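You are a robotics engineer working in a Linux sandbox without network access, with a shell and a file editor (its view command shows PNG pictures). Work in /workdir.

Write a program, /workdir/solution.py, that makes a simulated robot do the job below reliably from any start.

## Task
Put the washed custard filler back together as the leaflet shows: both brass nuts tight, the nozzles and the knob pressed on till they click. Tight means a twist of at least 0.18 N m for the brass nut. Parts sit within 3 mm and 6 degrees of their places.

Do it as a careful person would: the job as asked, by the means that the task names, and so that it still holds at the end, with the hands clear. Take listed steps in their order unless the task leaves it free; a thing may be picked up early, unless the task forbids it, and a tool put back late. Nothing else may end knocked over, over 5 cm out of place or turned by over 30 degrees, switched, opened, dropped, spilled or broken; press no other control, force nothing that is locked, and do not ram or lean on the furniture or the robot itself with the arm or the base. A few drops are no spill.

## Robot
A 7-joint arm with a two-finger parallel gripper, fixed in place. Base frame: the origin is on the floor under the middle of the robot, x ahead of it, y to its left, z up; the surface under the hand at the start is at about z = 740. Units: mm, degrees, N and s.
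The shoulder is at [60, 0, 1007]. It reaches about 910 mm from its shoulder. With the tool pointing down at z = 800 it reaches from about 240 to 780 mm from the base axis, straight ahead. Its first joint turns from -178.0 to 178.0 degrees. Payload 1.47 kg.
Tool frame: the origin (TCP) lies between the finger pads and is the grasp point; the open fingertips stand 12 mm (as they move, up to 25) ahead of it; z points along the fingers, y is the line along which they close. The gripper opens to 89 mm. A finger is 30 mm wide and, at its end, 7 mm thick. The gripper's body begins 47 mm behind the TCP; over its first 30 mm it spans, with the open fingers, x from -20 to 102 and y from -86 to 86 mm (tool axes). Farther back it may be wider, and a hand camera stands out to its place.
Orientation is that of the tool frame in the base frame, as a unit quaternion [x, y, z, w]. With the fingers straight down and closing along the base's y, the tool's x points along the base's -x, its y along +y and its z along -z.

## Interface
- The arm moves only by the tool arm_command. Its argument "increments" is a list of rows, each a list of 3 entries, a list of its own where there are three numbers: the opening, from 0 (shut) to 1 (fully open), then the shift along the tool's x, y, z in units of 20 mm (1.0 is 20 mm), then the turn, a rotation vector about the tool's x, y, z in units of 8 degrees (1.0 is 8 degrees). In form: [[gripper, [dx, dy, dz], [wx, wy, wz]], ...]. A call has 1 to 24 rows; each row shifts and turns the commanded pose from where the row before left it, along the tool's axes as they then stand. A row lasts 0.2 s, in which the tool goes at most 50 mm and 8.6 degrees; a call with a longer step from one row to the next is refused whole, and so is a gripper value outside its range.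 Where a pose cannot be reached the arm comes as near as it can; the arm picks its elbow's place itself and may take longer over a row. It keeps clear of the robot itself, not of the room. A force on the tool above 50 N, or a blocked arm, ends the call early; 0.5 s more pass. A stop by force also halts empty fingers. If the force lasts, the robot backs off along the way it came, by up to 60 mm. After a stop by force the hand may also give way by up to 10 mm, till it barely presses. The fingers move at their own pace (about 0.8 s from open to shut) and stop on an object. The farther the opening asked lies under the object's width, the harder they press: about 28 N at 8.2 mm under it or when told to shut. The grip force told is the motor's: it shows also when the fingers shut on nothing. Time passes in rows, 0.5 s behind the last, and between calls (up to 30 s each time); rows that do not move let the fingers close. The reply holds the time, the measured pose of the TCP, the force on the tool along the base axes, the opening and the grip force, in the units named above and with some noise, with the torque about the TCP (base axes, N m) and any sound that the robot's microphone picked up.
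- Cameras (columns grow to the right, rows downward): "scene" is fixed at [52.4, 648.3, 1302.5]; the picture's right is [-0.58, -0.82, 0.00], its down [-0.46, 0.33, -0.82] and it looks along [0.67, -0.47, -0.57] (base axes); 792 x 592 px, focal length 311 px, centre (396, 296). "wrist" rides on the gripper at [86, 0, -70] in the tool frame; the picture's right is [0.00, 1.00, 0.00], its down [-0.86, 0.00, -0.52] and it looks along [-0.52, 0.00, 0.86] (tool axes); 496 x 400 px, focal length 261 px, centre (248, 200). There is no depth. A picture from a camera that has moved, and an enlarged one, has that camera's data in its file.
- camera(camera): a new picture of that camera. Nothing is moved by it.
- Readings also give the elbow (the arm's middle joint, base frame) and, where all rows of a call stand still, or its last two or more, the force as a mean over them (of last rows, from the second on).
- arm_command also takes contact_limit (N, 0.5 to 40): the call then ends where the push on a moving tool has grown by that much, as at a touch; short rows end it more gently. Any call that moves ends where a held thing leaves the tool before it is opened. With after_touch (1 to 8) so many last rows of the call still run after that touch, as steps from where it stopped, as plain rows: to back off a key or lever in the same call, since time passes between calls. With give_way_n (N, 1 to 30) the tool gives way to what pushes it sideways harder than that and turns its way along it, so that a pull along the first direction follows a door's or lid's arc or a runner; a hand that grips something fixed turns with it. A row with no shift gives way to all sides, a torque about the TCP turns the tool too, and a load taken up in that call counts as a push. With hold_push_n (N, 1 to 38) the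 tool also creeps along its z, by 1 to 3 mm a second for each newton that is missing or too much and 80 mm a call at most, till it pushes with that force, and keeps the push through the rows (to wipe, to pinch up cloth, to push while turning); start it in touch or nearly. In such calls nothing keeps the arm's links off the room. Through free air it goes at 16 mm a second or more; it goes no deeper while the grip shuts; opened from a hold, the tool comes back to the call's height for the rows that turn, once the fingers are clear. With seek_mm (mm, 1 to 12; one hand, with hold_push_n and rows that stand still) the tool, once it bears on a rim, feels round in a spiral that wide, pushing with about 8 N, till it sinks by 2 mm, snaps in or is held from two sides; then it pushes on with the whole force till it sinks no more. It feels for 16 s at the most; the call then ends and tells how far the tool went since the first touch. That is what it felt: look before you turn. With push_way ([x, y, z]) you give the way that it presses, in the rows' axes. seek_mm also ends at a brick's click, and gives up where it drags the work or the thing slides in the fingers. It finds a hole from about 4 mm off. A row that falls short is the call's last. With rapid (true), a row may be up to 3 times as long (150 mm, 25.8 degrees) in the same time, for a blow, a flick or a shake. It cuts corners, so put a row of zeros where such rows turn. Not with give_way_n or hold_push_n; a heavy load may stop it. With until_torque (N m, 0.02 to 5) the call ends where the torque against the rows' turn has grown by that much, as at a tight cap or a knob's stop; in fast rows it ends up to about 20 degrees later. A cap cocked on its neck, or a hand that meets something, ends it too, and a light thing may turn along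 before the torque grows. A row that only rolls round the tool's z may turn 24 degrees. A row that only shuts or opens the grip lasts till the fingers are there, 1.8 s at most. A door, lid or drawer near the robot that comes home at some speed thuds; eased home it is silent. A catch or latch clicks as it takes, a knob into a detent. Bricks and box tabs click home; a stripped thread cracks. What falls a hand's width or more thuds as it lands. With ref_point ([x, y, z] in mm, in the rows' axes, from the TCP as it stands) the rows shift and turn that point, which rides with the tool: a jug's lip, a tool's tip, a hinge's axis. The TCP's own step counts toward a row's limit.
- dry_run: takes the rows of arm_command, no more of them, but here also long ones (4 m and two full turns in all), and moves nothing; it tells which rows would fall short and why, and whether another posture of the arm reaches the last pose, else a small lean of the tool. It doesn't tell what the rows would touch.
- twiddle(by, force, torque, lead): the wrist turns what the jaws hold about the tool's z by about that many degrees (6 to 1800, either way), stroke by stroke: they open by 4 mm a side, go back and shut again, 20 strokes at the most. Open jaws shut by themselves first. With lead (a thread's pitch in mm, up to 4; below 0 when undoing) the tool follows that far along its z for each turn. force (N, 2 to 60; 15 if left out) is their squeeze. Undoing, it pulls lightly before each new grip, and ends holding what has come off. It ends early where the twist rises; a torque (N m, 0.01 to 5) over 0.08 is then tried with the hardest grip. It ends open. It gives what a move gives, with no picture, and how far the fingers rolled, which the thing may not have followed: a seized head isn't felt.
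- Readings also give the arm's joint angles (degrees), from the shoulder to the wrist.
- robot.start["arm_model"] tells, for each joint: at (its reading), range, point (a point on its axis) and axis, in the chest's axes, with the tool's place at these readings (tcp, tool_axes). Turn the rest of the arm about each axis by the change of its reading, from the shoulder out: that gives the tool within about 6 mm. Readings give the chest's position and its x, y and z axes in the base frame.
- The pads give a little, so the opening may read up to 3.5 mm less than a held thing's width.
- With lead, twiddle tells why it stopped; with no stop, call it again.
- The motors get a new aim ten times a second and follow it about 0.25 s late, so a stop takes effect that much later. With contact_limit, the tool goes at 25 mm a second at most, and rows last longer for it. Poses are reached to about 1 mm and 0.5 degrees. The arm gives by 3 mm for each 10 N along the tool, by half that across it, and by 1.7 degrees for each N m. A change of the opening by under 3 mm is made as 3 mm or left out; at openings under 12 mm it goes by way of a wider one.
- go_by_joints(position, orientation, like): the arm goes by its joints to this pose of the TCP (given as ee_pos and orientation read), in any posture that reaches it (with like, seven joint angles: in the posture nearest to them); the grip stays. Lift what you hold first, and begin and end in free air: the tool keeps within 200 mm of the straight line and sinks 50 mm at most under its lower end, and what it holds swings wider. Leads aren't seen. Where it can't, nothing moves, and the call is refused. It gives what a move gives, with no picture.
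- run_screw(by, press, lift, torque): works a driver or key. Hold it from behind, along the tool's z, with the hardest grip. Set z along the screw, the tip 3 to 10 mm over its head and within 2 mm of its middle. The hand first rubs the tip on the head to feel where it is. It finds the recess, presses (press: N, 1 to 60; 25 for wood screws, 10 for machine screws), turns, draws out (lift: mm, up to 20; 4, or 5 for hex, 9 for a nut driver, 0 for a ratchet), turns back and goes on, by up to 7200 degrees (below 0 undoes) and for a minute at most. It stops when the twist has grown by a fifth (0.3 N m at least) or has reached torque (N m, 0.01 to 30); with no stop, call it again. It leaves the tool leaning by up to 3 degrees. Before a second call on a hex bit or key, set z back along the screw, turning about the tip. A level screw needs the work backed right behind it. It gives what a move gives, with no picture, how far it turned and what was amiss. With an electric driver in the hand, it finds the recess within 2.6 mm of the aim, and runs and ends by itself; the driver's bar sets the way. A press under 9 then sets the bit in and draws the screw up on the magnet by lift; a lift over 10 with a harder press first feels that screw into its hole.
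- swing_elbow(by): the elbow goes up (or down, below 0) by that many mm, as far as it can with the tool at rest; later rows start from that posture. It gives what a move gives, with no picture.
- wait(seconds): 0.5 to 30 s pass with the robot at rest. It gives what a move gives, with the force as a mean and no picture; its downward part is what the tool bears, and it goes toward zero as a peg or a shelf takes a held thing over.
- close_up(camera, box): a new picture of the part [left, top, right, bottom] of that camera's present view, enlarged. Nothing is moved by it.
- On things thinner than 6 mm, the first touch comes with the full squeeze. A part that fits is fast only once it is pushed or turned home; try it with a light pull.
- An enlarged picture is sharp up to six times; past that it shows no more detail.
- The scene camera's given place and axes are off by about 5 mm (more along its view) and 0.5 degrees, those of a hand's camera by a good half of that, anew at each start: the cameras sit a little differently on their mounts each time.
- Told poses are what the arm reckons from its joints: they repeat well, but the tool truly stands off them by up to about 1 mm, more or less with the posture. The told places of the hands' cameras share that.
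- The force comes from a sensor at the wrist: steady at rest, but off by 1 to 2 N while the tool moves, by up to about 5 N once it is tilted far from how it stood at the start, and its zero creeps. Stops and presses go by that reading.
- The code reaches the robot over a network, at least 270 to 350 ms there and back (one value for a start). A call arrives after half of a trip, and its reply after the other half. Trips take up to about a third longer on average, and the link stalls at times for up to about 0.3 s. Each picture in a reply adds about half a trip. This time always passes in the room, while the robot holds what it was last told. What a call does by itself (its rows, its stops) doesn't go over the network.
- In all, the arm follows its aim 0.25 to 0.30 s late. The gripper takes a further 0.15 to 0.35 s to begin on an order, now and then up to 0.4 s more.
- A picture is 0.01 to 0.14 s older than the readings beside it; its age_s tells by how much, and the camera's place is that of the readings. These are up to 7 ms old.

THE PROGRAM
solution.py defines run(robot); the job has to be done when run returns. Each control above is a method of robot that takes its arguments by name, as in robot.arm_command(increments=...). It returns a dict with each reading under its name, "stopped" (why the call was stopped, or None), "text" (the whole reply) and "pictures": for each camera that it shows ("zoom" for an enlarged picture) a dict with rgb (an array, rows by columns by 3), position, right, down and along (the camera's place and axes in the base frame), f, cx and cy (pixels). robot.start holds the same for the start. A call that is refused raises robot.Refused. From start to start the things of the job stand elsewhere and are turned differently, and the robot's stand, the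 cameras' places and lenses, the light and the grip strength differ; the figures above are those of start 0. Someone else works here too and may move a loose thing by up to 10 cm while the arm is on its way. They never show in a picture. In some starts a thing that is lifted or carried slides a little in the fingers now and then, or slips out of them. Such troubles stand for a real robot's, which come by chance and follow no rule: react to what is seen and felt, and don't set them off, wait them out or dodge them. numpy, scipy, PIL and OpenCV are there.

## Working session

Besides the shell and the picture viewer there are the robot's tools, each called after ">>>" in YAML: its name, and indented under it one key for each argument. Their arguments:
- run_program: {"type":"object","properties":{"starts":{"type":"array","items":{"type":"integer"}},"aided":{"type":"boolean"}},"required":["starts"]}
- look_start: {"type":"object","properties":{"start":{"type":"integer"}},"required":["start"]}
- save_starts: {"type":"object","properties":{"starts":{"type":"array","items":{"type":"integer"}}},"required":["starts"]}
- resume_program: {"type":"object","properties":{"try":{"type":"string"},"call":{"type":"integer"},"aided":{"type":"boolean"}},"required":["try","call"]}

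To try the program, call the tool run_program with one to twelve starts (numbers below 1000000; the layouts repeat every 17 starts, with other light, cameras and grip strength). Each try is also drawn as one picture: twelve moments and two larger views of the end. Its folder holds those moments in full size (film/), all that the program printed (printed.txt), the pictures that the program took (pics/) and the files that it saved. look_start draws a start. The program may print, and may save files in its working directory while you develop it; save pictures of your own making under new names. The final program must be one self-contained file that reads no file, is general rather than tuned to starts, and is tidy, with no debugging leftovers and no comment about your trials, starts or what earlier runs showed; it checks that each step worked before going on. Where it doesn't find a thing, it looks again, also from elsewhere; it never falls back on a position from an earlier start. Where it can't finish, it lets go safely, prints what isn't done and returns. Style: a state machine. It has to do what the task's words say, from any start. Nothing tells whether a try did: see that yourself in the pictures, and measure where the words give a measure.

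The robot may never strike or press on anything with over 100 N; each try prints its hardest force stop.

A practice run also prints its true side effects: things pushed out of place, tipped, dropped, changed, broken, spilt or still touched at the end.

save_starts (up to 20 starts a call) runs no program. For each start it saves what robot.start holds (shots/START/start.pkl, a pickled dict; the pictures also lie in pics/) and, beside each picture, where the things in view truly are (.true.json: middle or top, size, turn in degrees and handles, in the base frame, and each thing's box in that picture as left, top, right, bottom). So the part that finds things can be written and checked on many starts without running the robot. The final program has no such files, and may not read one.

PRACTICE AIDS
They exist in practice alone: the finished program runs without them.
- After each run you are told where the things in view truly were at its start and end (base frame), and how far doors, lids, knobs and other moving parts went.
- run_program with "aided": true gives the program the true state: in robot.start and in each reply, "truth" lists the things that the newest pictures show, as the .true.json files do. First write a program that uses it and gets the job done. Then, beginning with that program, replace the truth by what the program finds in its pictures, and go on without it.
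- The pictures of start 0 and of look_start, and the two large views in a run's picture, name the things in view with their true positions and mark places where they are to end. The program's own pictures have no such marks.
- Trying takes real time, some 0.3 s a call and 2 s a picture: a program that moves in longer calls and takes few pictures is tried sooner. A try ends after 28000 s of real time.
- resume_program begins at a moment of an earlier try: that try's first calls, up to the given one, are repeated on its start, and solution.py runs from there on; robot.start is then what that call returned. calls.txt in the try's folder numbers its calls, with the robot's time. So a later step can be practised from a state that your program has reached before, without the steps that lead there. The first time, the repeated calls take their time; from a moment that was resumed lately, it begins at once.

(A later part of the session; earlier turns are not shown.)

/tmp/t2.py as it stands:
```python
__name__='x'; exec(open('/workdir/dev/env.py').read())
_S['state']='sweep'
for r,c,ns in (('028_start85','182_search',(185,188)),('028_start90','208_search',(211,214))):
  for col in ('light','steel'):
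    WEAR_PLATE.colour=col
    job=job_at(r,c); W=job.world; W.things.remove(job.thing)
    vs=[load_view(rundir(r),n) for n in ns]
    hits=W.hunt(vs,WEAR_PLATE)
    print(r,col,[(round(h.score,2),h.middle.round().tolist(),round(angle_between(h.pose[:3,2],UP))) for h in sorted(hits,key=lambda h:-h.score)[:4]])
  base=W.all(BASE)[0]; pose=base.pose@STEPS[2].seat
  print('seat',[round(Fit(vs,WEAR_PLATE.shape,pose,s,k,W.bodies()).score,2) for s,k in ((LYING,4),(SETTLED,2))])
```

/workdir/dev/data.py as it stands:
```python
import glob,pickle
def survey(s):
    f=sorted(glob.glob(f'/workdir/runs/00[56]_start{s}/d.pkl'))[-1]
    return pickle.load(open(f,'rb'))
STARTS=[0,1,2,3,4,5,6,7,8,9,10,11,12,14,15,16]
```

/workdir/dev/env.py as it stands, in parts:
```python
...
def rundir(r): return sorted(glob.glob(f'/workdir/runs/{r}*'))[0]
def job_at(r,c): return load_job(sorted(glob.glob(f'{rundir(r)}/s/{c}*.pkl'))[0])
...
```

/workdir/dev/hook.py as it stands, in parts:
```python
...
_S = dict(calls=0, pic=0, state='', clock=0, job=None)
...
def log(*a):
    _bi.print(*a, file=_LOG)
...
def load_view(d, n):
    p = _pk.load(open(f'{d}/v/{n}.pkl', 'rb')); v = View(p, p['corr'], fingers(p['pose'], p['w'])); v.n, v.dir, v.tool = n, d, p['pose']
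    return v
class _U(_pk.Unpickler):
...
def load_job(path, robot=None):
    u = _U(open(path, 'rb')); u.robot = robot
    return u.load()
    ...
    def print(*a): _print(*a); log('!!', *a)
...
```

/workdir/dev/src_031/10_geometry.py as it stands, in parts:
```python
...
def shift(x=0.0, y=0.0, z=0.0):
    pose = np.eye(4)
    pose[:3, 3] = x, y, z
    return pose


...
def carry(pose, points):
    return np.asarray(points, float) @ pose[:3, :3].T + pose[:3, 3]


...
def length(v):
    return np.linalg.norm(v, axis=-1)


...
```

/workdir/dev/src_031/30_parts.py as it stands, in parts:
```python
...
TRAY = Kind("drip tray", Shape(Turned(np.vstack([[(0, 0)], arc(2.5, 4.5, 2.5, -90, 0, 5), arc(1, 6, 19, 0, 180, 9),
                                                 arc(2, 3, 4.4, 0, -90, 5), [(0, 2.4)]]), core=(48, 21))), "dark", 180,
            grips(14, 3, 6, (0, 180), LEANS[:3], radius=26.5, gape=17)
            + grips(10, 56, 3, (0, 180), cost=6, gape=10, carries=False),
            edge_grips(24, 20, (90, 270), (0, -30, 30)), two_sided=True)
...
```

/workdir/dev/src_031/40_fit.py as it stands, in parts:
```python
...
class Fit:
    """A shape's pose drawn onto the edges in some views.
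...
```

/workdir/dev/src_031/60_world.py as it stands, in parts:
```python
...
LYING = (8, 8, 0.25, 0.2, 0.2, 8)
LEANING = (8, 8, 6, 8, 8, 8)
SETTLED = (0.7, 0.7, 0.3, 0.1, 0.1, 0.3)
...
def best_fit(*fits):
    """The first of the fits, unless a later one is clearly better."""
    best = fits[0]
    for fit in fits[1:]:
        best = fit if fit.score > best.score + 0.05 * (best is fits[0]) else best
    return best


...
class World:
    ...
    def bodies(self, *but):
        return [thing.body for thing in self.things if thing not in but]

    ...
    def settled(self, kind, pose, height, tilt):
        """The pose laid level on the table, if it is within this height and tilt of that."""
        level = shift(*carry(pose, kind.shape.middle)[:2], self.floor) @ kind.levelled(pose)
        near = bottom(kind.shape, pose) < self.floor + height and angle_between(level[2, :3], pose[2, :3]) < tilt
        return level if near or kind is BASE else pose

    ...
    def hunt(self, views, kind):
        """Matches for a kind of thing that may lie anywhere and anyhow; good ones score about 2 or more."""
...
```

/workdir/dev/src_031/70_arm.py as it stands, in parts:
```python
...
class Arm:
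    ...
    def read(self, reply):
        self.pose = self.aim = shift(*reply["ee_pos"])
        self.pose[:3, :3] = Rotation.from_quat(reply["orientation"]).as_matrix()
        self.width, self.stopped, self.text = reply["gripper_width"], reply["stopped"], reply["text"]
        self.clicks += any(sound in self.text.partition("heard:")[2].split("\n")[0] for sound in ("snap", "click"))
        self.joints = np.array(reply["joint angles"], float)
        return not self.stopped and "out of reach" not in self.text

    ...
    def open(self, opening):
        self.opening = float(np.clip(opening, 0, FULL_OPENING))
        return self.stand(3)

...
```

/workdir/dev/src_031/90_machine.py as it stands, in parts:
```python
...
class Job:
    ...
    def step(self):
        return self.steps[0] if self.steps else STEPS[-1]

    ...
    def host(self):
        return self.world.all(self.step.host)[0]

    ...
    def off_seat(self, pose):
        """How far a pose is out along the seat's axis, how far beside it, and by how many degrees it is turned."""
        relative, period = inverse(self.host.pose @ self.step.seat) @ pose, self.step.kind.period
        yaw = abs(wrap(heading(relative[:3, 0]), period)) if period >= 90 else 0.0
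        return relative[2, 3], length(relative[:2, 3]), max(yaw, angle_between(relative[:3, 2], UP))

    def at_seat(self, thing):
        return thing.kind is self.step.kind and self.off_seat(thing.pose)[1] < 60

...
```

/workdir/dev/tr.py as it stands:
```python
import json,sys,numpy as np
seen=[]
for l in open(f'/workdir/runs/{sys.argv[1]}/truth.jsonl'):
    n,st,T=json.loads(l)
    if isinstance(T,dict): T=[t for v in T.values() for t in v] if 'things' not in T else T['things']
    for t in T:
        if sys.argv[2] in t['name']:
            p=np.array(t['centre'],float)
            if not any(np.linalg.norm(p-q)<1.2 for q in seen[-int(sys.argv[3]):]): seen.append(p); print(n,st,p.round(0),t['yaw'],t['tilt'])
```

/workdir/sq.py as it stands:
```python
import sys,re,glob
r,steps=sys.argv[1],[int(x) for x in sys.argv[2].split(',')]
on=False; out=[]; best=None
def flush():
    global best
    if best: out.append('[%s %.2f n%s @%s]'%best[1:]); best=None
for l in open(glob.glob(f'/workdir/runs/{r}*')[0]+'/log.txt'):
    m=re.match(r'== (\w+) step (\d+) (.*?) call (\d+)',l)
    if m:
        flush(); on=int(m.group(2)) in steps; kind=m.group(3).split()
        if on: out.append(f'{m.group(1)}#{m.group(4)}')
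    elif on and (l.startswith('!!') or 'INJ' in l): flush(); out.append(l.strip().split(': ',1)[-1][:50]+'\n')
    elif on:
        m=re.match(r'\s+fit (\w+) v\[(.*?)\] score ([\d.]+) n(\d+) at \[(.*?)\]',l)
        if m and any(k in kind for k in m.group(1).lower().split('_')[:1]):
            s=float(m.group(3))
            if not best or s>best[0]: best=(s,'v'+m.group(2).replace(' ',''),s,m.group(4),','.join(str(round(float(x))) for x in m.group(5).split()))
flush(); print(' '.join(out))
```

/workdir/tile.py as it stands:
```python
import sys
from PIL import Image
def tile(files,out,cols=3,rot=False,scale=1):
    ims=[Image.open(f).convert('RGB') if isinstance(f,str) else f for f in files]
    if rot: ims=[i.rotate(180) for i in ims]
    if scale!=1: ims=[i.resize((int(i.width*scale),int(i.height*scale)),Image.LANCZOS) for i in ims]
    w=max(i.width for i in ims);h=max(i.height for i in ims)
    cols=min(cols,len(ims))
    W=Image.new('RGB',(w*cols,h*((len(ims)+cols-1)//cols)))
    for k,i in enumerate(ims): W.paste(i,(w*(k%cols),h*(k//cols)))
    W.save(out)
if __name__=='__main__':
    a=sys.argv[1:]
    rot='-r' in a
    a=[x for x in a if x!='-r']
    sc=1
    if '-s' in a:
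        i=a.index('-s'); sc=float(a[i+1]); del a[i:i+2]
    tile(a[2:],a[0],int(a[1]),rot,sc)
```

View /tmp/a.png

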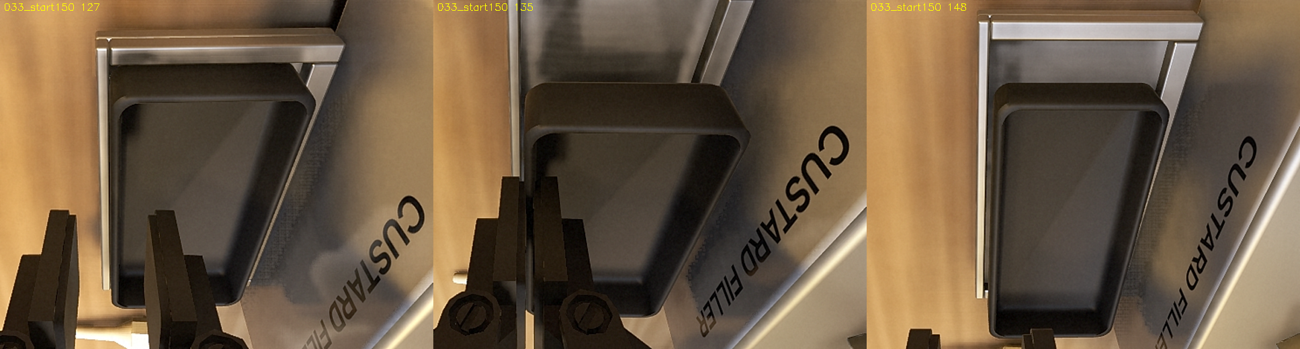

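```bash
cd /workdir && export OMP_NUM_THREADS=1 && cat > /tmp/t.py <<'E'
__name__='x'; exec(open('/workdir/dev/env.py').read()); _S['state']='sweep'
import re
part=int(sys.argv[1]); out=[]; N=0
for f in sorted(glob.glob('runs/0[23]*/log.txt'))[part::2]:
    if int(f[5:8])<26: continue
    d='/workdir/'+f[:-8]; F=pickle.load(open(d+'/fits.pkl','rb')); S=sorted((int(p.split('/')[-1].split('_')[0]),p) for p in glob.glob(d+'/s/*.pkl'))
    for n,st in sorted({(x['n'],x['state']) for x in F if x['name']=='TRAY' and x['state'] in('approach','pick','verify')}):
        job=load_job([p for k,p in S if k<n and p.endswith(st+'.pkl')][-1]); t=job.thing
        if t.kind is not TRAY: continue
        v=load_view(d,n); o=job.world.bodies(t); N+=1
        G=[(t.pose,LYING,4),(t.pose,LEANING,4)] if st=='verify' else [(job.world.settled(TRAY,t.pose,3,25),LYING,5),(t.pose,LEANING,5),(t.pose,LEANING,9)]
        A=[Fit([v],TRAY.shape,*g,o) for g in G]; B=[Fit([v],TRAY.shape,t.pose@shift(x),LEANING,4 if st=='verify' else 5,o) for x in(-12,12)]
        if st=='verify':
            pick=lambda R:(lambda r:r if r.score>A[0].score+0.3 else A[0])(best_fit(*R)); a,b=pick(A[1:]),pick(A[1:]+B)
        else: a,b=best_fit(*A),best_fit(*A,*B)
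        m=lambda f:carry(f.pose,TRAY.shape.middle).round(1)
        if length(m(a)-m(b))>0.8 or '033_start150' in f and n>100: print(f[5:17],n,st,'%.2f'%a.score,m(a),'-> %.2f'%b.score,m(b))
print(N,'views')
E
(python3 /tmp/t.py 0 2>&1 | tail -22 > /tmp/o0 & python3 /tmp/t.py 1 2>&1 | tail -22 > /tmp/o1; wait); cat /tmp/o0 /tmp/o1
```

```text
029_start92/ 181 pick 0.31 [427.8 202.1 762. ] -> 0.32 [439.2 187.3 757.7]
033_start150 104 approach 0.82 [417.6  60.8 772.3] -> 0.82 [417.6  60.8 772.3]
033_start150 106 pick 0.77 [418.5  61.  772.3] -> 0.77 [418.5  61.  772.3]
033_start150 120 approach 0.61 [420.4  61.4 749.5] -> 0.81 [421.9  57.2 758.4]
033_start150 122 pick 0.65 [422.1  64.1 755.7] -> 0.87 [420.8  58.1 761.3]
033_start150 125 approach 0.80 [419.9  65.4 763.2] -> 0.80 [419.9  65.4 763.2]
033_start150 127 pick 0.75 [418.2  71.  764.9] -> 0.82 [417.4  62.  766. ]
033_start150 148 verify 0.42 [419.6  57.6 760.5] -> 0.42 [419.6  57.6 760.5]
123 views
029_start89/ 145 approach 0.77 [406.7 285.9 767.5] -> 0.80 [415.3 275.6 768.2]
033_start148 127 approach 0.56 [308.6 325.8 750.4] -> 0.76 [303.6 329.  755.8]
033_start148 129 pick 0.65 [307.7 330.3 758.4] -> 0.88 [311.5 325.8 764. ]
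033_start148 138 approach 0.72 [310.1 324.6 763.4] -> 0.82 [313.  319.8 767.2]
114 views
```

```bash
cd /workdir && export OMP_NUM_THREADS=1 && python3 dev/tr.py 033_start148 tray 1 | awk '$1<142' | tail -3; sed -e "s/in('approach','pick','verify')/in('verify',)/" -e "s/^        if length(m(a).*/        print(round(max(x.score for x in B)-A[0].score,2),f[5:17],'%.2f %.2f'%(A[0].score,A[1].score),[('%.2f'%x.score,(inverse(t.pose)@x.pose)[:3,3].round().tolist()) for x in B])/" /tmp/t.py > /tmp/t2.py; (python3 /tmp/t2.py 0 > /tmp/o0 2>&1 & python3 /tmp/t2.py 1 > /tmp/o1 2>&1; wait); cat /tmp/o0 /tmp/o1 | sort -rn | head -9; python3 sq.py 029_start89 1 | cut -c1-900
```

```text
91 insert [311. 328. 764.] 141.0 3
92 insert [312. 328. 761.] 140.0 0
117 drag [312. 327. 764.] 140.0 6
25 views
24 views
0.26 033_start150 0.42 0.65 [('0.67', [-17.0, -2.0, 8.0]), ('0.64', [13.0, -2.0, 6.0])]
0.14 029_start95/ 0.53 0.70 [('0.67', [-5.0, 1.0, 8.0]), ('0.67', [12.0, 2.0, 8.0])]
0.1 028_start30/ 0.57 0.80 [('0.66', [-6.0, 1.0, 6.0]), ('0.57', [15.0, 1.0, 7.0])]
0.07 029_start89/ 0.76 0.85 [('0.83', [-14.0, 0.0, 4.0]), ('0.54', [10.0, 0.0, 3.0])]
0.03 033_start156 0.69 0.86 [('0.54', [-11.0, -1.0, 5.0]), ('0.72', [13.0, -1.0, 3.0])]
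0.03 026_start54/ 0.77 0.88 [('0.60', [-9.0, -1.0, 4.0]), ('0.80', [11.0, -1.0, 4.0])]
0.02 029_start86/ 0.79 0.86 [('0.81', [-15.0, -2.0, 4.0]), ('0.60', [10.0, -2.0, 4.0])]
choose#119 approach#119 [v122 0.82 n195 @552,68,751] pick#123 [v124 0.79 n179 @552,68,751] lift#126 [v128 0.74 n140 @551,68,791] carry#128 INJECTED route drop drip tray 22 26 from seat 0
 injected route drop
 recover#133 search#136 [v139,142 0.80 n362 @405,287,755] choose#142 approach#142 [v145 0.77 n188 @407,286,767] pick#146 [v147 0.91 n133 @407,285,768] lift#149 [v151 0.83 n138 @406,286,808] carry#151 align#153 [v154 0.76 n138 @417,288,783] insert#156 rub_in#159 release#163 verify#165 [v166 0.85 n172 @417,288,763] next_step#166
```

```bash
cd /workdir && export OMP_NUM_THREADS=1 && cat > /tmp/t3.py <<'E'
__name__='x'; exec(open('/workdir/dev/env.py').read()); _S['state']='sweep'
part=int(sys.argv[1]); cases=[]
for f in sorted(glob.glob('runs/0[23]*/log.txt')):
    if int(f[5:8])<27: continue
    for l in open(f):
        if l.startswith('== search step 1 '): cases.append((f[5:-8],int(l.split('call ')[1].split()[0])))
for r,c in cases[part::2]:
    job=job_at(r,f'{c}_search'); W=job.world; W.losses=getattr(W,'losses',{})
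    if not job.at_seat(job.thing): continue
    ns=sorted(n for n in (int(p.split('/')[-1][:-4]) for p in glob.glob(rundir(r)+'/v/*')) if n>c)[:2]
    V=[load_view(rundir(r),n) for n in ns]; W.things.remove(job.thing); seat=job.host.pose@job.step.seat
    H=sorted(W.hunt(V,TRAY),key=lambda t:-t.score); f=lambda p:np.round(job.off_seat(p)).astype(int).tolist()
    s=Fit(V,TRAY.shape,seat,LEANING,5,W.bodies())
    print(r,c,'seat %.2f'%s.score,f(s.pose),'|',' '.join('%.2f/%.2f%s'%(t.score,Fit(V,*t.body,SETTLED,1,W.bodies()).score,f(t.pose)) for t in H[:4]))
E
(python3 /tmp/t3.py 0 2>&1 | tail > /tmp/o0 & python3 /tmp/t3.py 1 2>&1 | tail > /tmp/o1; wait); cat /tmp/o0 /tmp/o1
```

```text
029_start89 136 seat 0.45 [3, 3, 11] | 2.36/0.80[-6, 14, 8] 2.23/0.79[-6, 14, 8] 2.22/0.72[-1, 12, 6] 2.21/0.62[-2, 15, 12]
030_start140 121 seat 0.63 [2, 2, 13] | 1.99/0.68[-6, 5, 19] 1.96/0.66[-3, 2, 19] 1.92/0.66[-2, 2, 19] 1.79/0.61[-10, 4, 1]
030_start143 99 seat 0.77 [-1, 0, 1] | 1.93/0.60[-4, 4, 22] 1.91/0.62[1, 10, 21] 1.91/0.78[-1, 1, 3] 1.71/0.69[-9, 7, 1]
033_start144 134 seat 0.42 [8, 2, 10] | 2.80/0.67[3, 67, 27] 2.71/0.70[3, 67, 27] 2.67/0.68[1, 67, 27] 2.66/0.70[3, 67, 27]
033_start148 104 seat 0.71 [-3, 0, 4] | 2.30/0.73[-11, 6, 0] 2.28/0.62[-3, 1, 15] 2.27/0.73[1, 11, 24] 2.25/0.70[-11, 3, 0]
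033_start150 95 seat 0.71 [-1, 2, 1] | 2.44/0.77[0, 2, 4] 2.38/0.69[-4, 4, 17] 2.22/0.59[-2, 3, 10] 2.20/0.60[4, 1, 8]
029_start86 117 seat 0.63 [4, 1, 6] | 2.09/0.65[3, 8, 10] 2.05/0.63[3, 8, 10] 2.04/0.57[3, 9, 12] 1.96/0.71[-1, 10, 21]
029_start92 170 seat 0.60 [5, 3, 3] | 2.35/0.68[-10, 77, 3] 2.22/0.73[-13, 77, 3] 2.16/0.68[-10, 77, 3] 2.08/0.74[-12, 78, 6]
029_start95 94 seat 0.37 [5, 5, 12] | 2.22/0.69[-12, 96, 5] 2.22/0.60[-12, 96, 5] 2.06/0.64[-11, 96, 6] 2.04/0.64[-11, 96, 6]
030_start141 153 seat 0.38 [8, 1, 10] | 2.56/0.46[2, 22, 9] 2.31/0.44[2, 21, 9] 2.25/0.57[-11, 22, 5] 2.11/0.65[-2, 20, 14]
030_start143 108 seat 0.77 [-1, 1, 2] | 2.02/0.72[-3, 3, 16] 1.97/0.63[0, 1, 3] 1.93/0.70[-3, 3, 17] 1.80/0.59[-9, 4, 1]
033_start148 95 seat 0.81 [-4, 0, 3] | 2.33/0.73[1, 11, 25] 2.30/0.71[-11, 3, 0] 2.30/0.74[1, 11, 25] 2.28/0.71[-11, 3, 0]
033_start150 111 seat 0.76 [-3, 1, 1] | 2.29/0.63[-11, 4, 0] 2.24/0.63[-11, 4, 0] 2.18/0.67[-4, 2, 6] 2.15/0.70[-3, 1, 3]
```

```bash
cd /workdir && cmp solution.py dev/solution_031.py && echo same && wc -l solution.py && python3 -c "import ast;ast.parse(open('solution.py').read());print('ok')" && grep -nE "open\(|pickle|truth|np\.load|imread|imwrite|\.save\(" solution.py | head
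```

```text
same
2153 solution.py
ok
1338:    def open(self, opening):
1747:        self.arm.open(self.grip.opening)
1943:        arm.open(0)
2028:        arm.open(0)
```

```bash
cd /workdir && wc -l src/* && cat src/90_machine* | head -700
```

```text
   101 src/10_geometry.py
   180 src/20_solids.py
   269 src/30_parts.py
   196 src/40_fit.py
   262 src/50_search.py
   228 src/60_world.py
   121 src/70_arm.py
   257 src/80_plan.py
   532 src/90_machine.py
  2146 total
# ---------------------------------------------------------------- the state machine

MOST_SETBACKS = 10
HOME = 2.8
TWISTS = (0.3, 0.3, 0.3, 0.28, 0.26, 0.24, 0.24)
SWEEPS = ((530, 1100, -34, range(57, -64, -20)), (370, 1070, -24, range(-52, 49, 25)))


class Setback(Exception):
    """Something did not go as it should."""


def require(condition, trouble):
    if not condition:
        raise Setback(trouble)


class Job:
    """Each state is a method that returns the next state. A failed check leads to `recover`.

    `thing` is the part at hand, `hold` its pose in the tool's frame while it is held, `seat` its goal in the host's."""

    def __init__(self, robot):
        self.robot, self.arm = robot, Arm(robot)
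        self.world, self.views = None, []
        self.steps = list(STEPS)
        self.begin_step()

    def begin_step(self):
        self.thing = self.grip = self.hold = self.seat = None
        self.setbacks = self.new_plans = self.arm.clicks = 0
        self.failed_grips, self.visited, self.felt_home = [], [], False

    def advance(self, state):
        try:
            return state()
        except (Setback, self.robot.Refused) as trouble:
            print(f"{self.step.kind.name}, {state.__name__}: {trouble}")
            self.setbacks += 1
            if self.setbacks > MOST_SETBACKS:
                return self.give_up if self.setbacks < MOST_SETBACKS + 4 else None
            return self.recover

    # ------------------------------------------------------------ what the states share

    @property
    def step(self):
        return self.steps[0] if self.steps else STEPS[-1]

    @property
    def host(self):
        return self.world.all(self.step.host)[0]

    @property
    def seen(self):
        """The score from which a fit counts; a part that has had to be looked for may show less well."""
        return max(0.32, 0.5 - 0.06 * self.setbacks)

    def loose(self):
        return [thing for thing in self.world.all(self.step.kind) if not thing.mounted]

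    def off_seat(self, pose):
        """How far a pose is out along the seat's axis, how far beside it, and by how many degrees it is turned."""
        relative, period = inverse(self.host.pose @ self.step.seat) @ pose, self.step.kind.period
        yaw = abs(wrap(heading(relative[:3, 0]), period)) if period >= 90 else 0.0
        return relative[2, 3], length(relative[:2, 3]), max(yaw, angle_between(relative[:3, 2], UP))

    def at_seat(self, thing):
        return thing.kind is self.step.kind and self.off_seat(thing.pose)[1] < 60

    def engaged(self, pose):
        out, beside, turned = self.off_seat(pose)
        return -6 < out < self.step.lead_in + 1.5 and beside < 6 and turned < 15

    def seated(self, pose):
        out, beside, turned = self.off_seat(pose)
        return abs(out) < 3.5 and beside < 3.5 and turned < 6

    def distance_out(self):
        return self.off_seat(self.arm.pose @ self.hold)[0]

    def tool_for(self, distance):
        """The tool's pose that has the held part this far out from its seat."""
        return self.host.pose @ self.seat @ shift(z=distance) @ inverse(self.hold)

    def goals(self, thing):
        """The poses in which a thing would be on its seat; none if it is only in the way."""
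        if thing.kind is not self.step.kind:
            return []
        goals = [self.host.pose @ self.step.seat @ spin for spin in thing.kind.spins]
        if self.engaged(thing.pose):
            return [min(goals, key=lambda goal: length(rotvec(inverse(goal) @ thing.pose)))]
        return goals

    def holding(self):
        arm = self.arm
        return self.hold is not None and arm.width > 0.45 * self.grip.width and "left the tool" not in arm.text

    def travel(self, goal, slack=0.6):
        """Go to a pose, clear of all known things. The arm may end `slack` times 10 mm or 7 degrees short of it."""
        arm, held = self.arm, self.hold is not None
        obstacles = self.world.obstacles(*[self.thing] * held) if self.world else []
        load = (self.thing.kind.shape, self.hold) if held else None
        route = plan_route(arm, goal, obstacles, load)
        if (arm.twisted() and not held) or not arm.can_follow(route + [raised(goal, -80)]):
            arm.follow(plan_route(arm, elbow_room(arm, obstacles, load), obstacles, load))
            require(not arm.stopped, arm.stopped)
            arm.unwind()
            route = plan_route(arm, goal, obstacles, load)
        arm.follow(route + [goal])
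        require(not arm.stopped and rows_needed(arm.pose, goal, 10) < slack, arm.stopped or "the arm fell short")

    def slide_to(self, distance, limit):
        """Move the held part along the seat's axis, unless the force on it grows by the limit."""
        axis = (self.host.pose @ self.seat)[:3, 2]
        self.arm.line(shift(*axis * (distance - self.distance_out())) @ self.arm.aim, 4, contact_limit=limit)
        require(self.holding(), "it slipped out of the fingers")

    def push(self, force, rows=10, **options):
        self.arm.stand(rows, hold_push_n=force, push_way=(-self.hold[:3, 2]).tolist(), **options)
        require(self.holding(), "it slipped out of the fingers")

    def let_go(self):
        if self.hold is not None:
            self.thing.pose, self.hold = self.arm.pose @ self.hold, None
        self.arm.open(self.grip.opening)

    def withdraw(self):
        over, before, _ = way_in(self.arm.aim, self.thing.kind)
        self.arm.follow(straight(self.arm.aim, before, 13) + straight(before, over))

    def over_seat(self, height, opening):
        """An upright pose of the tool with its fingertips this high over the seat."""
        tool = swing(self.arm.aim[:3, 2], -UP) @ self.arm.aim
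        tool[:3, 3] = carry(self.host.pose @ self.seat, UP * (height + fingertip(opening)))
        return tool

    def overlook(self, place, enlarge=False):
        """A pair of views from above of the surroundings of a place and, if asked for, a pair of enlarged ones."""
        bearing, radius = heading(place - SHOULDER), np.clip(length((place - SHOULDER)[:2]) - 35, 280, 690)
        subjects = [None, np.array([place, (*place[:2], TABLE)])] if enlarge else [None]
        views = []
        for side in (-1, 1):
            aside = side * np.degrees((45 + 8 * self.setbacks) / radius)
            tool = within_reach(from_polar([bearing + aside, radius, max(TABLE + 220, place[2] + 110), 0, -26, 0]))
            self.travel(in_the_clear(tool, FULL_OPENING, self.world.obstacles()), slack=8)
            views.append([self.arm.look(subject, 85) for subject in subjects])
        return list(zip(*views))

    def measure(self, thing):
        """A fit of a thing that lies near the hand."""
        kind, others = thing.kind, self.world.bodies(thing)
        view = self.arm.look(thing.skin)
        guesses = [(self.world.settled(kind, thing.pose, 3, 25), LYING, 5)] * (kind not in PLATES)
        guesses += [(thing.pose, LEANING, 5), (thing.pose, LEANING, 9)]
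        fit = best_fit(*[Fit([view], kind.shape, *guess, others) for guess in guesses])
        if kind is KNOB:
            fit.pose = face_bore(view, fit.pose)
        return fit

    def see_neighbours(self):
        for other in self.world.neighbours(self.thing):
            if gap(other.body, [self.thing.body]) < 20:
                fit = self.measure(other)
                other.pose = fit.pose if fit.score > 0.5 and fit.visible > 0.3 else other.pose

    def see_thing(self, slack):
        """Measure where the part lies. Tells whether it is within `slack` mm of the plan, and the grip still works."""
        thing, before = self.thing, self.thing.skin
        fit = self.measure(thing)
        if fit.visible > 0.12 or not self.setbacks:
            require(fit.score > self.seen, "it is not where it was")
            thing.pose = fit.pose
        tool = thing.pose @ self.grip.tool
        as_planned = (length(thing.skin - before).max() < slack and stretch(tool) < LONGEST_STRETCH + 5
                      and clearance(tool, self.grip.opening, self.world.obstacles(thing)) > -1)
        if not as_planned:
            self.plan_anew("it does not lie as it seemed to")
        return as_planned

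    def see_hold(self):
        """Measure how the part sits in the fingers, between which it may have slid, swung or sagged."""
        thing, arm = self.thing, self.arm
        guess, shape, others = arm.pose @ self.hold, thing.kind.shape, self.world.bodies(thing)
        view = arm.look(carry(guess, shape.skin), 12)
        guess = arm.pose @ self.hold
        fit = best_fit(Fit([view], shape, guess, FIRM_HOLD, 2.5, others, arm.pose),
                       Fit([view], shape, guess, LOOSE_HOLD, 6, others, arm.pose))
        if fit.score < 0.55 and self.grip.width < 10:
            sags = [guess @ self.grip.pivoted(turn(x=angle)) for angle in (-18, -12, -6, 6, 12, 18)]
            fit = best_fit(fit, *[Fit([view], shape, sag, LOOSE_HOLD, 6, others, arm.pose) for sag in sags])
        if fit.score < 0.55:
            whole = arm.look()
            swings = [guess @ self.grip.pivoted(turn(y=angle)) for angle in np.arange(-60, 60, 200 / shape.radius)]
            hits = rummage(whole, thing.kind, swings, lattice(16, 1) @ (arm.pose @ turn(x=90))[:3, :3].T)[:3]
            fit = best_fit(fit, *[Fit([view, whole], shape, hit, LOOSE_HOLD, 4, others, arm.pose) for hit in hits])
        require(fit.score > self.seen, "it does not sit in the fingers as it should")
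        thing.pose, self.hold = fit.pose, inverse(arm.pose) @ fit.pose

    def see_host(self):
        """Measure the base and the part's host from where the hand is. False if the base is not where it was."""
        for host in dict.fromkeys((self.world.all(BASE)[0], self.host)):
            view = self.arm.look(host.skin, 8)
            fit = best_fit(*[Fit([view], host.kind.shape, host.pose, spread, reach, self.world.bodies(host))
                             for spread, reach in ((SETTLED, 3), (LYING, 9))])
            in_view = fit.visible > 0.1
            if in_view and fit.score > 0.35:
                self.world.move(host, fit.pose)
            elif in_view and host.kind is BASE:
                return False
        return True

    def put_down(self, **purpose):
        """Set the held part down, if possible as a detour with this purpose. Tells whether it lies level."""
        picks = [(0, self.grip.shut(self.hold))]
        _, level, rest = plan_detour(self.world, self.thing, picks, **purpose)
        if not level:
            rest = plan_righting(self.world, self.thing, picks)[2]
        require(rest is not None, "there is no place to set it down")
        tool = rest @ inverse(self.hold)
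        self.travel(raised(tool, self.grip.lift))
        self.arm.line(raised(tool, -1), 4, contact_limit=6)
        self.let_go()
        self.thing.pose = rest
        self.withdraw()
        return bool(level)

    def plan_anew(self, reason):
        """A few changes of plan are part of the work; more than that count as setbacks."""
        self.new_plans += 1
        require(self.new_plans % 4, reason)

    # ------------------------------------------------------------ states: getting to know the table

    def sweep(self):
        earlier = [View(self.robot.start["pictures"]["scene"]), *self.views]
        self.views, self.arm.opening = [], FULL_OPENING
        for radius, height, lean, offsets in SWEEPS:
            middle = heading(find_table(earlier + self.views)[:3, 3] - SHOULDER) + wrap(7 * self.setbacks, 20)
            for offset in offsets:
                bearing = np.clip(middle + offset, -WIDEST_BEARING, WIDEST_BEARING)
                self.travel(from_polar([bearing, radius, height, 0, lean, 0]), slack=8)
                self.views.append(self.arm.look())
        return self.take_stock if self.world else self.calibrate

    def calibrate(self):
        rough = World(self.views)
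        base = rough.spot(rough.mosaic(self.views), BASE)
        require(base, "the filler's base is not to be seen")
        bearing, radius = to_polar(shift(*base.middle) @ turn(x=180))[:2]
        views = []
        for roll in (135, 45, -45, -135):
            self.travel(from_polar([bearing, radius, TABLE + 200, 0, 0, roll]), slack=3)
            views.append(self.arm.look(base.skin))
        correction, base.pose = calibrate(views, BASE.shape, base.pose)
        require(all(Fit([view], *base.body, SETTLED, 1.5).score > 0.35 for view in views), "the base has moved")
        self.arm.correction = correction
        for view in self.views:
            view.pose = view.told @ correction
        self.world = World(self.views)
        self.world.things, self.world.floor = [base], float(base.pose[2, 3])
        return self.take_stock

    def take_stock(self):
        world = self.world
        for kinds in (PARTS[:9], (STAND, *PARTS[9:])):
            mosaic = world.mosaic(self.views)
            for kind in world.missing(kinds):
                world.add(world.spot(mosaic, kind))
        world.supports = world.supports or [(SUPPORT, t.pose) for t in world.things if t.kind in PLATES]
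        for kind in world.missing(PARTS):
            world.add(likeliest(world.comb(self.views, kind), 1.8))
        require(self.setbacks or not world.missing(PARTS), "not all parts are to be seen")
        return self.choose if self.loose() else self.scour

    def scour(self):
        """The part shows nowhere: pick out where it was lost or what looks most like it, for a look from close by."""
        kind, losses = self.step.kind, self.world.losses
        hints = self.world.comb(self.views, kind) + ([Thing(kind, losses[kind], 1.9)] if kind in losses else [])
        for hint in hints:
            hint.score -= 0.25 * sum(length(hint.middle - place) < 60 for place in self.visited)
        self.thing = likeliest(hints, 0)
        require(self.thing, "it is not to be seen")
        self.world.add(self.thing)
        self.visited.append(self.thing.middle)
        return self.search

    # ------------------------------------------------------------ states: one step of the leaflet

    def choose(self):
        loose = [thing for thing in self.loose() if self.engaged(thing.pose)] or self.loose()
        require(loose, "it is not to be seen")
        for plans in zip(*[plan_pick(self.world, thing, self.goals(thing), self.failed_grips) for thing in loose]):
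            _, grip, goal, self.thing = cheapest(plans)
            if grip:
                self.grip, self.seat = grip, inverse(self.host.pose) @ goal
                return self.approach
        self.failed_grips = []
        raise Setback("there is no way to grip it")

    def approach(self):
        self.arm.opening = self.grip.opening
        self.travel(way_in(self.thing.pose @ self.grip.tool, self.thing.kind)[0])
        self.see_neighbours()
        if not self.see_thing(25):
            return self.choose
        require(self.arm.line(way_in(self.thing.pose @ self.grip.tool, self.thing.kind)[1], 20), "the arm was stopped")
        return self.pick

    def pick(self):
        thing, arm, grip = self.thing, self.arm, self.grip
        if not self.see_thing(10):
            return self.choose
        _, before, tool = way_in(thing.pose @ grip.tool, thing.kind)
        arm.follow(straight(arm.aim, before) + straight(before, tool, 5), contact_limit=5)
        short = length((arm.pose - tool)[:3, 3])
        if thing.kind is TRAY and grip.carries and self.setbacks and 8 < short < 15:
            return self.turn_over
        require(short < 4, "the fingers met something")
        if not grip.width:
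            return self.drag
        arm.open(0)
        require(abs(arm.width - grip.width) < 5 and arm.width > 1.4, "the fingers missed it")
        self.hold, self.felt_home = grip.hold.copy(), False
        self.hold[[0, 2], 3] -= (inverse(tool) @ arm.pose)[[0, 2], 3]
        return self.align if self.engaged(thing.pose) else self.lift

    def turn_over(self):
        """The finger that should have gone into the tray has landed on its bottom."""
        self.thing.pose = TRAY.overturned(self.thing.pose)
        self.withdraw()
        self.plan_anew("it lies upside down")
        return self.choose

    def drag(self):
        arm, rest = self.arm, self.host.pose @ self.seat
        stroke = straight(arm.aim, shift(*(rest - self.thing.pose)[:2, 3]) @ arm.aim, 5)
        arm.follow([arm.aim] * 4 + stroke, hold_push_n=6, push_way=(-arm.aim[2, :3]).tolist())
        self.thing.pose = rest
        self.withdraw()
        self.plan_anew("it is still hemmed in")
        return self.search

    def lift(self):
        lifted = self.arm.line(raised(self.arm.aim, self.grip.lift), 12)
        require(lifted and self.holding(), "it slipped out of the fingers")
        self.see_hold()
        return self.carry

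    def carry(self):
        _, grip, goal = plan_direct(self.world, self.thing, [(0, self.grip.shut(self.hold))], self.goals(self.thing))
        if not grip:
            return self.set_down
        self.seat = inverse(self.host.pose) @ goal
        self.travel(self.tool_for(self.step.lead_in + 18))
        require(self.holding(), "it slipped out of the fingers")
        return self.align

    def set_down(self):
        goals = self.goals(self.thing)
        level = self.put_down(goals=goals) if goals else self.put_down(blocked=self.loose())
        self.plan_anew("it still lies badly")
        return self.choose if level else self.search

    def align(self):
        self.see_hold()
        if not self.see_host():
            return self.find_base
        distance = self.distance_out()
        if distance > self.step.lead_in + 2:
            require(rows_needed(self.arm.pose, self.tool_for(distance), 10) < 0.6, "it has shifted")
        self.arm.line(self.tool_for(np.clip(distance, 0.5, self.step.lead_in + 4)), 5, contact_limit=12)
        return self.insert

    def insert(self):
        stalls = 0
        while self.distance_out() > self.step.firm + HOME:
            before = self.distance_out()
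            self.slide_to(-1.5, 6)
            if self.distance_out() > max(before - 1, self.step.firm + HOME):
                require(stalls < 2, "it does not go onto its seat")
                stalls += 1
                self.push(9, 6, seek_mm=2 + min(self.setbacks, 3))
                require(self.distance_out() < before - 1.5, "it does not go onto its seat")
        finishes = {KNOB: self.press_down, TRAY: self.rub_in, NOZZLE: self.press_on, NUT: self.screw}
        return finishes.get(self.step.kind, self.release)

    def rub_in(self):
        """The tray has little play in its shelf and may ride on the rim, so a fingertip on its floor rubs it in."""
        arm = self.arm
        self.let_go()
        arm.line(raised(arm.aim, -10), 2, contact_limit=3)
        strokes = np.array([(0, 0), (0, -9), (8, -8), (-8, -8), (0, -5)]) @ self.host.pose[:3, :2].T
        tools = [shift(*stroke) @ arm.aim for stroke in strokes]
        arm.follow([tool for a, b in zip(tools, tools[1:]) for tool in straight(a, b, 2)], hold_push_n=6)
        height = self.off_seat(arm.pose @ shift(z=fingertip(arm.width)))[0]
        arm.line(raised(arm.aim, 8))
        require(height < 7.5 + self.setbacks, "it does not lie flat")
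        return self.release

    def press_down(self):
        """The knob takes more force than the grip passes on, so the shut fingertips press it."""
        arm = self.arm
        self.let_go()
        top = self.over_seat(KNOB.shape.high[2], 0)
        arm.follow(straight(arm.aim, raised(arm.aim, 25), 13) + straight(raised(arm.aim, 25), raised(top, 10)))
        arm.open(0)
        arm.line(raised(top, -3), 2.5, contact_limit=4)
        for force in (20, 34, 38):
            if not arm.clicks:
                arm.stand(12, hold_push_n=force)
        arm.stand(6, hold_push_n=1)
        arm.line(raised(top, 10))
        require(arm.clicks, "it did not click")
        return self.release

    def press_on(self):
        for force in (12, 16, 22):
            if not self.arm.clicks:
                self.push(force)
        self.push(1, 6)
        require(self.arm.clicks, "it did not click")
        return self.release

    def screw(self):
        arm = self.arm
        height = np.clip(self.distance_out(), 0, self.step.firm) + 3
        self.let_go()
        arm.line(self.over_seat(height, self.grip.width), 4, contact_limit=8)
        for torque in TWISTS:
            arm.read(self.robot.twiddle(by=1800, force=20, torque=torque, lead=1.25))
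            if "torque asked" in arm.text:
                return self.release
            require(not arm.stopped or "N m" in arm.stopped, arm.stopped)
        raise Setback("it did not come tight")

    def release(self):
        self.let_go()
        self.thing.pose, self.felt_home = self.host.pose @ self.seat, True
        self.withdraw()
        return self.verify

    def verify(self):
        thing = self.thing
        view = self.arm.look(thing.skin)
        fits = [Fit([view], *thing.body, spread, 4, self.world.bodies(thing)) for spread in (LYING, LEANING)]
        fit = fits[fits[1].score > fits[0].score + 0.3]
        require(fit.score > 0.3 and self.seated(fit.pose), "it is not on its seat")
        return self.next_step

    def next_step(self):
        self.thing.pose, self.thing.mounted = self.host.pose @ self.seat, True
        self.steps.pop(0)
        self.begin_step()
        return self.choose if self.steps else self.finish

    def finish(self):
        self.arm.line(raised(self.arm.aim, 40))
        print("The custard filler is assembled.")

    # ------------------------------------------------------------ states: when something went wrong

    def recover(self):
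        arm = self.arm
        arm.stand(1)
        if not self.thing:
            return self.sweep
        if not self.holding():
            if self.hold is not None:
                self.world.losses[self.thing.kind] = arm.pose @ self.hold
            if self.grip:
                self.let_go()
            self.withdraw()
            self.failed_grips += [self.grip] * (self.setbacks > 1)
            return self.search
        afresh = self.setbacks % 4 == 0
        if self.engaged(arm.pose @ self.hold):
            self.slide_to(self.step.lead_in + 15 if afresh else self.distance_out() + 5, 14)
            if self.engaged(arm.pose @ self.hold) or not afresh:
                return self.align
        arm.line(raised(arm.aim, 20))
        if afresh:
            return self.set_down
        self.see_hold()
        return self.carry

    def search(self):
        """Look for the part round the place where it was last. How a small one lies shows only in enlarged views."""
        world, lost = self.world, self.thing
        self.arm.opening = FULL_OPENING
        pairs = self.overlook(lost.middle, enlarge=lost.kind.shape.small)
        world.things.remove(lost)
        for views in reversed(pairs):
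            found = likeliest(world.hunt(views, lost.kind), max(1.25, 1.8 - 0.1 * self.setbacks * (not self.felt_home)))
            if found:
                break
        doubtful = lost.kind is FOLLOWER if found else not self.felt_home and len(self.visited) < 3
        if doubtful and self.at_seat(found or lost):
            found = world.lodged(pairs[0], lost.kind, self.host.pose @ self.step.seat) or found
            self.visited.append(lost.middle)
        if self.felt_home and (not found or self.seated(found.pose)):
            found = lost
        self.thing = found or world.spot(world.mosaic(pairs[0]), lost.kind)
        world.add(self.thing)
        require(self.thing, "it is not to be seen")
        world.refresh(pairs[0], self.thing)
        return self.next_step if self.thing is lost else self.choose

    def find_base(self):
        base = self.world.all(BASE)[0]
        self.arm.line(raised(self.arm.aim, 70))
        views = self.overlook(base.middle + 130 * UP)[0]
        found = likeliest(self.world.hunt(views, BASE), 1.2)
        if found:
            self.world.move(base, found.pose)
        raise Setback("the base has moved" if found else "the base is not to be seen")

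    def give_up(self):
        if self.setbacks == MOST_SETBACKS + 1:
            print("Not done:", ", ".join(step.kind.name for step in self.steps))
        if self.holding() and not self.engaged(self.arm.pose @ self.hold):
            self.put_down()
        elif self.thing and self.grip:
            self.let_go()
            self.withdraw()


def run(robot):
    job = Job(robot)
    state = job.sweep
    while state:
        state = job.advance(state)
```

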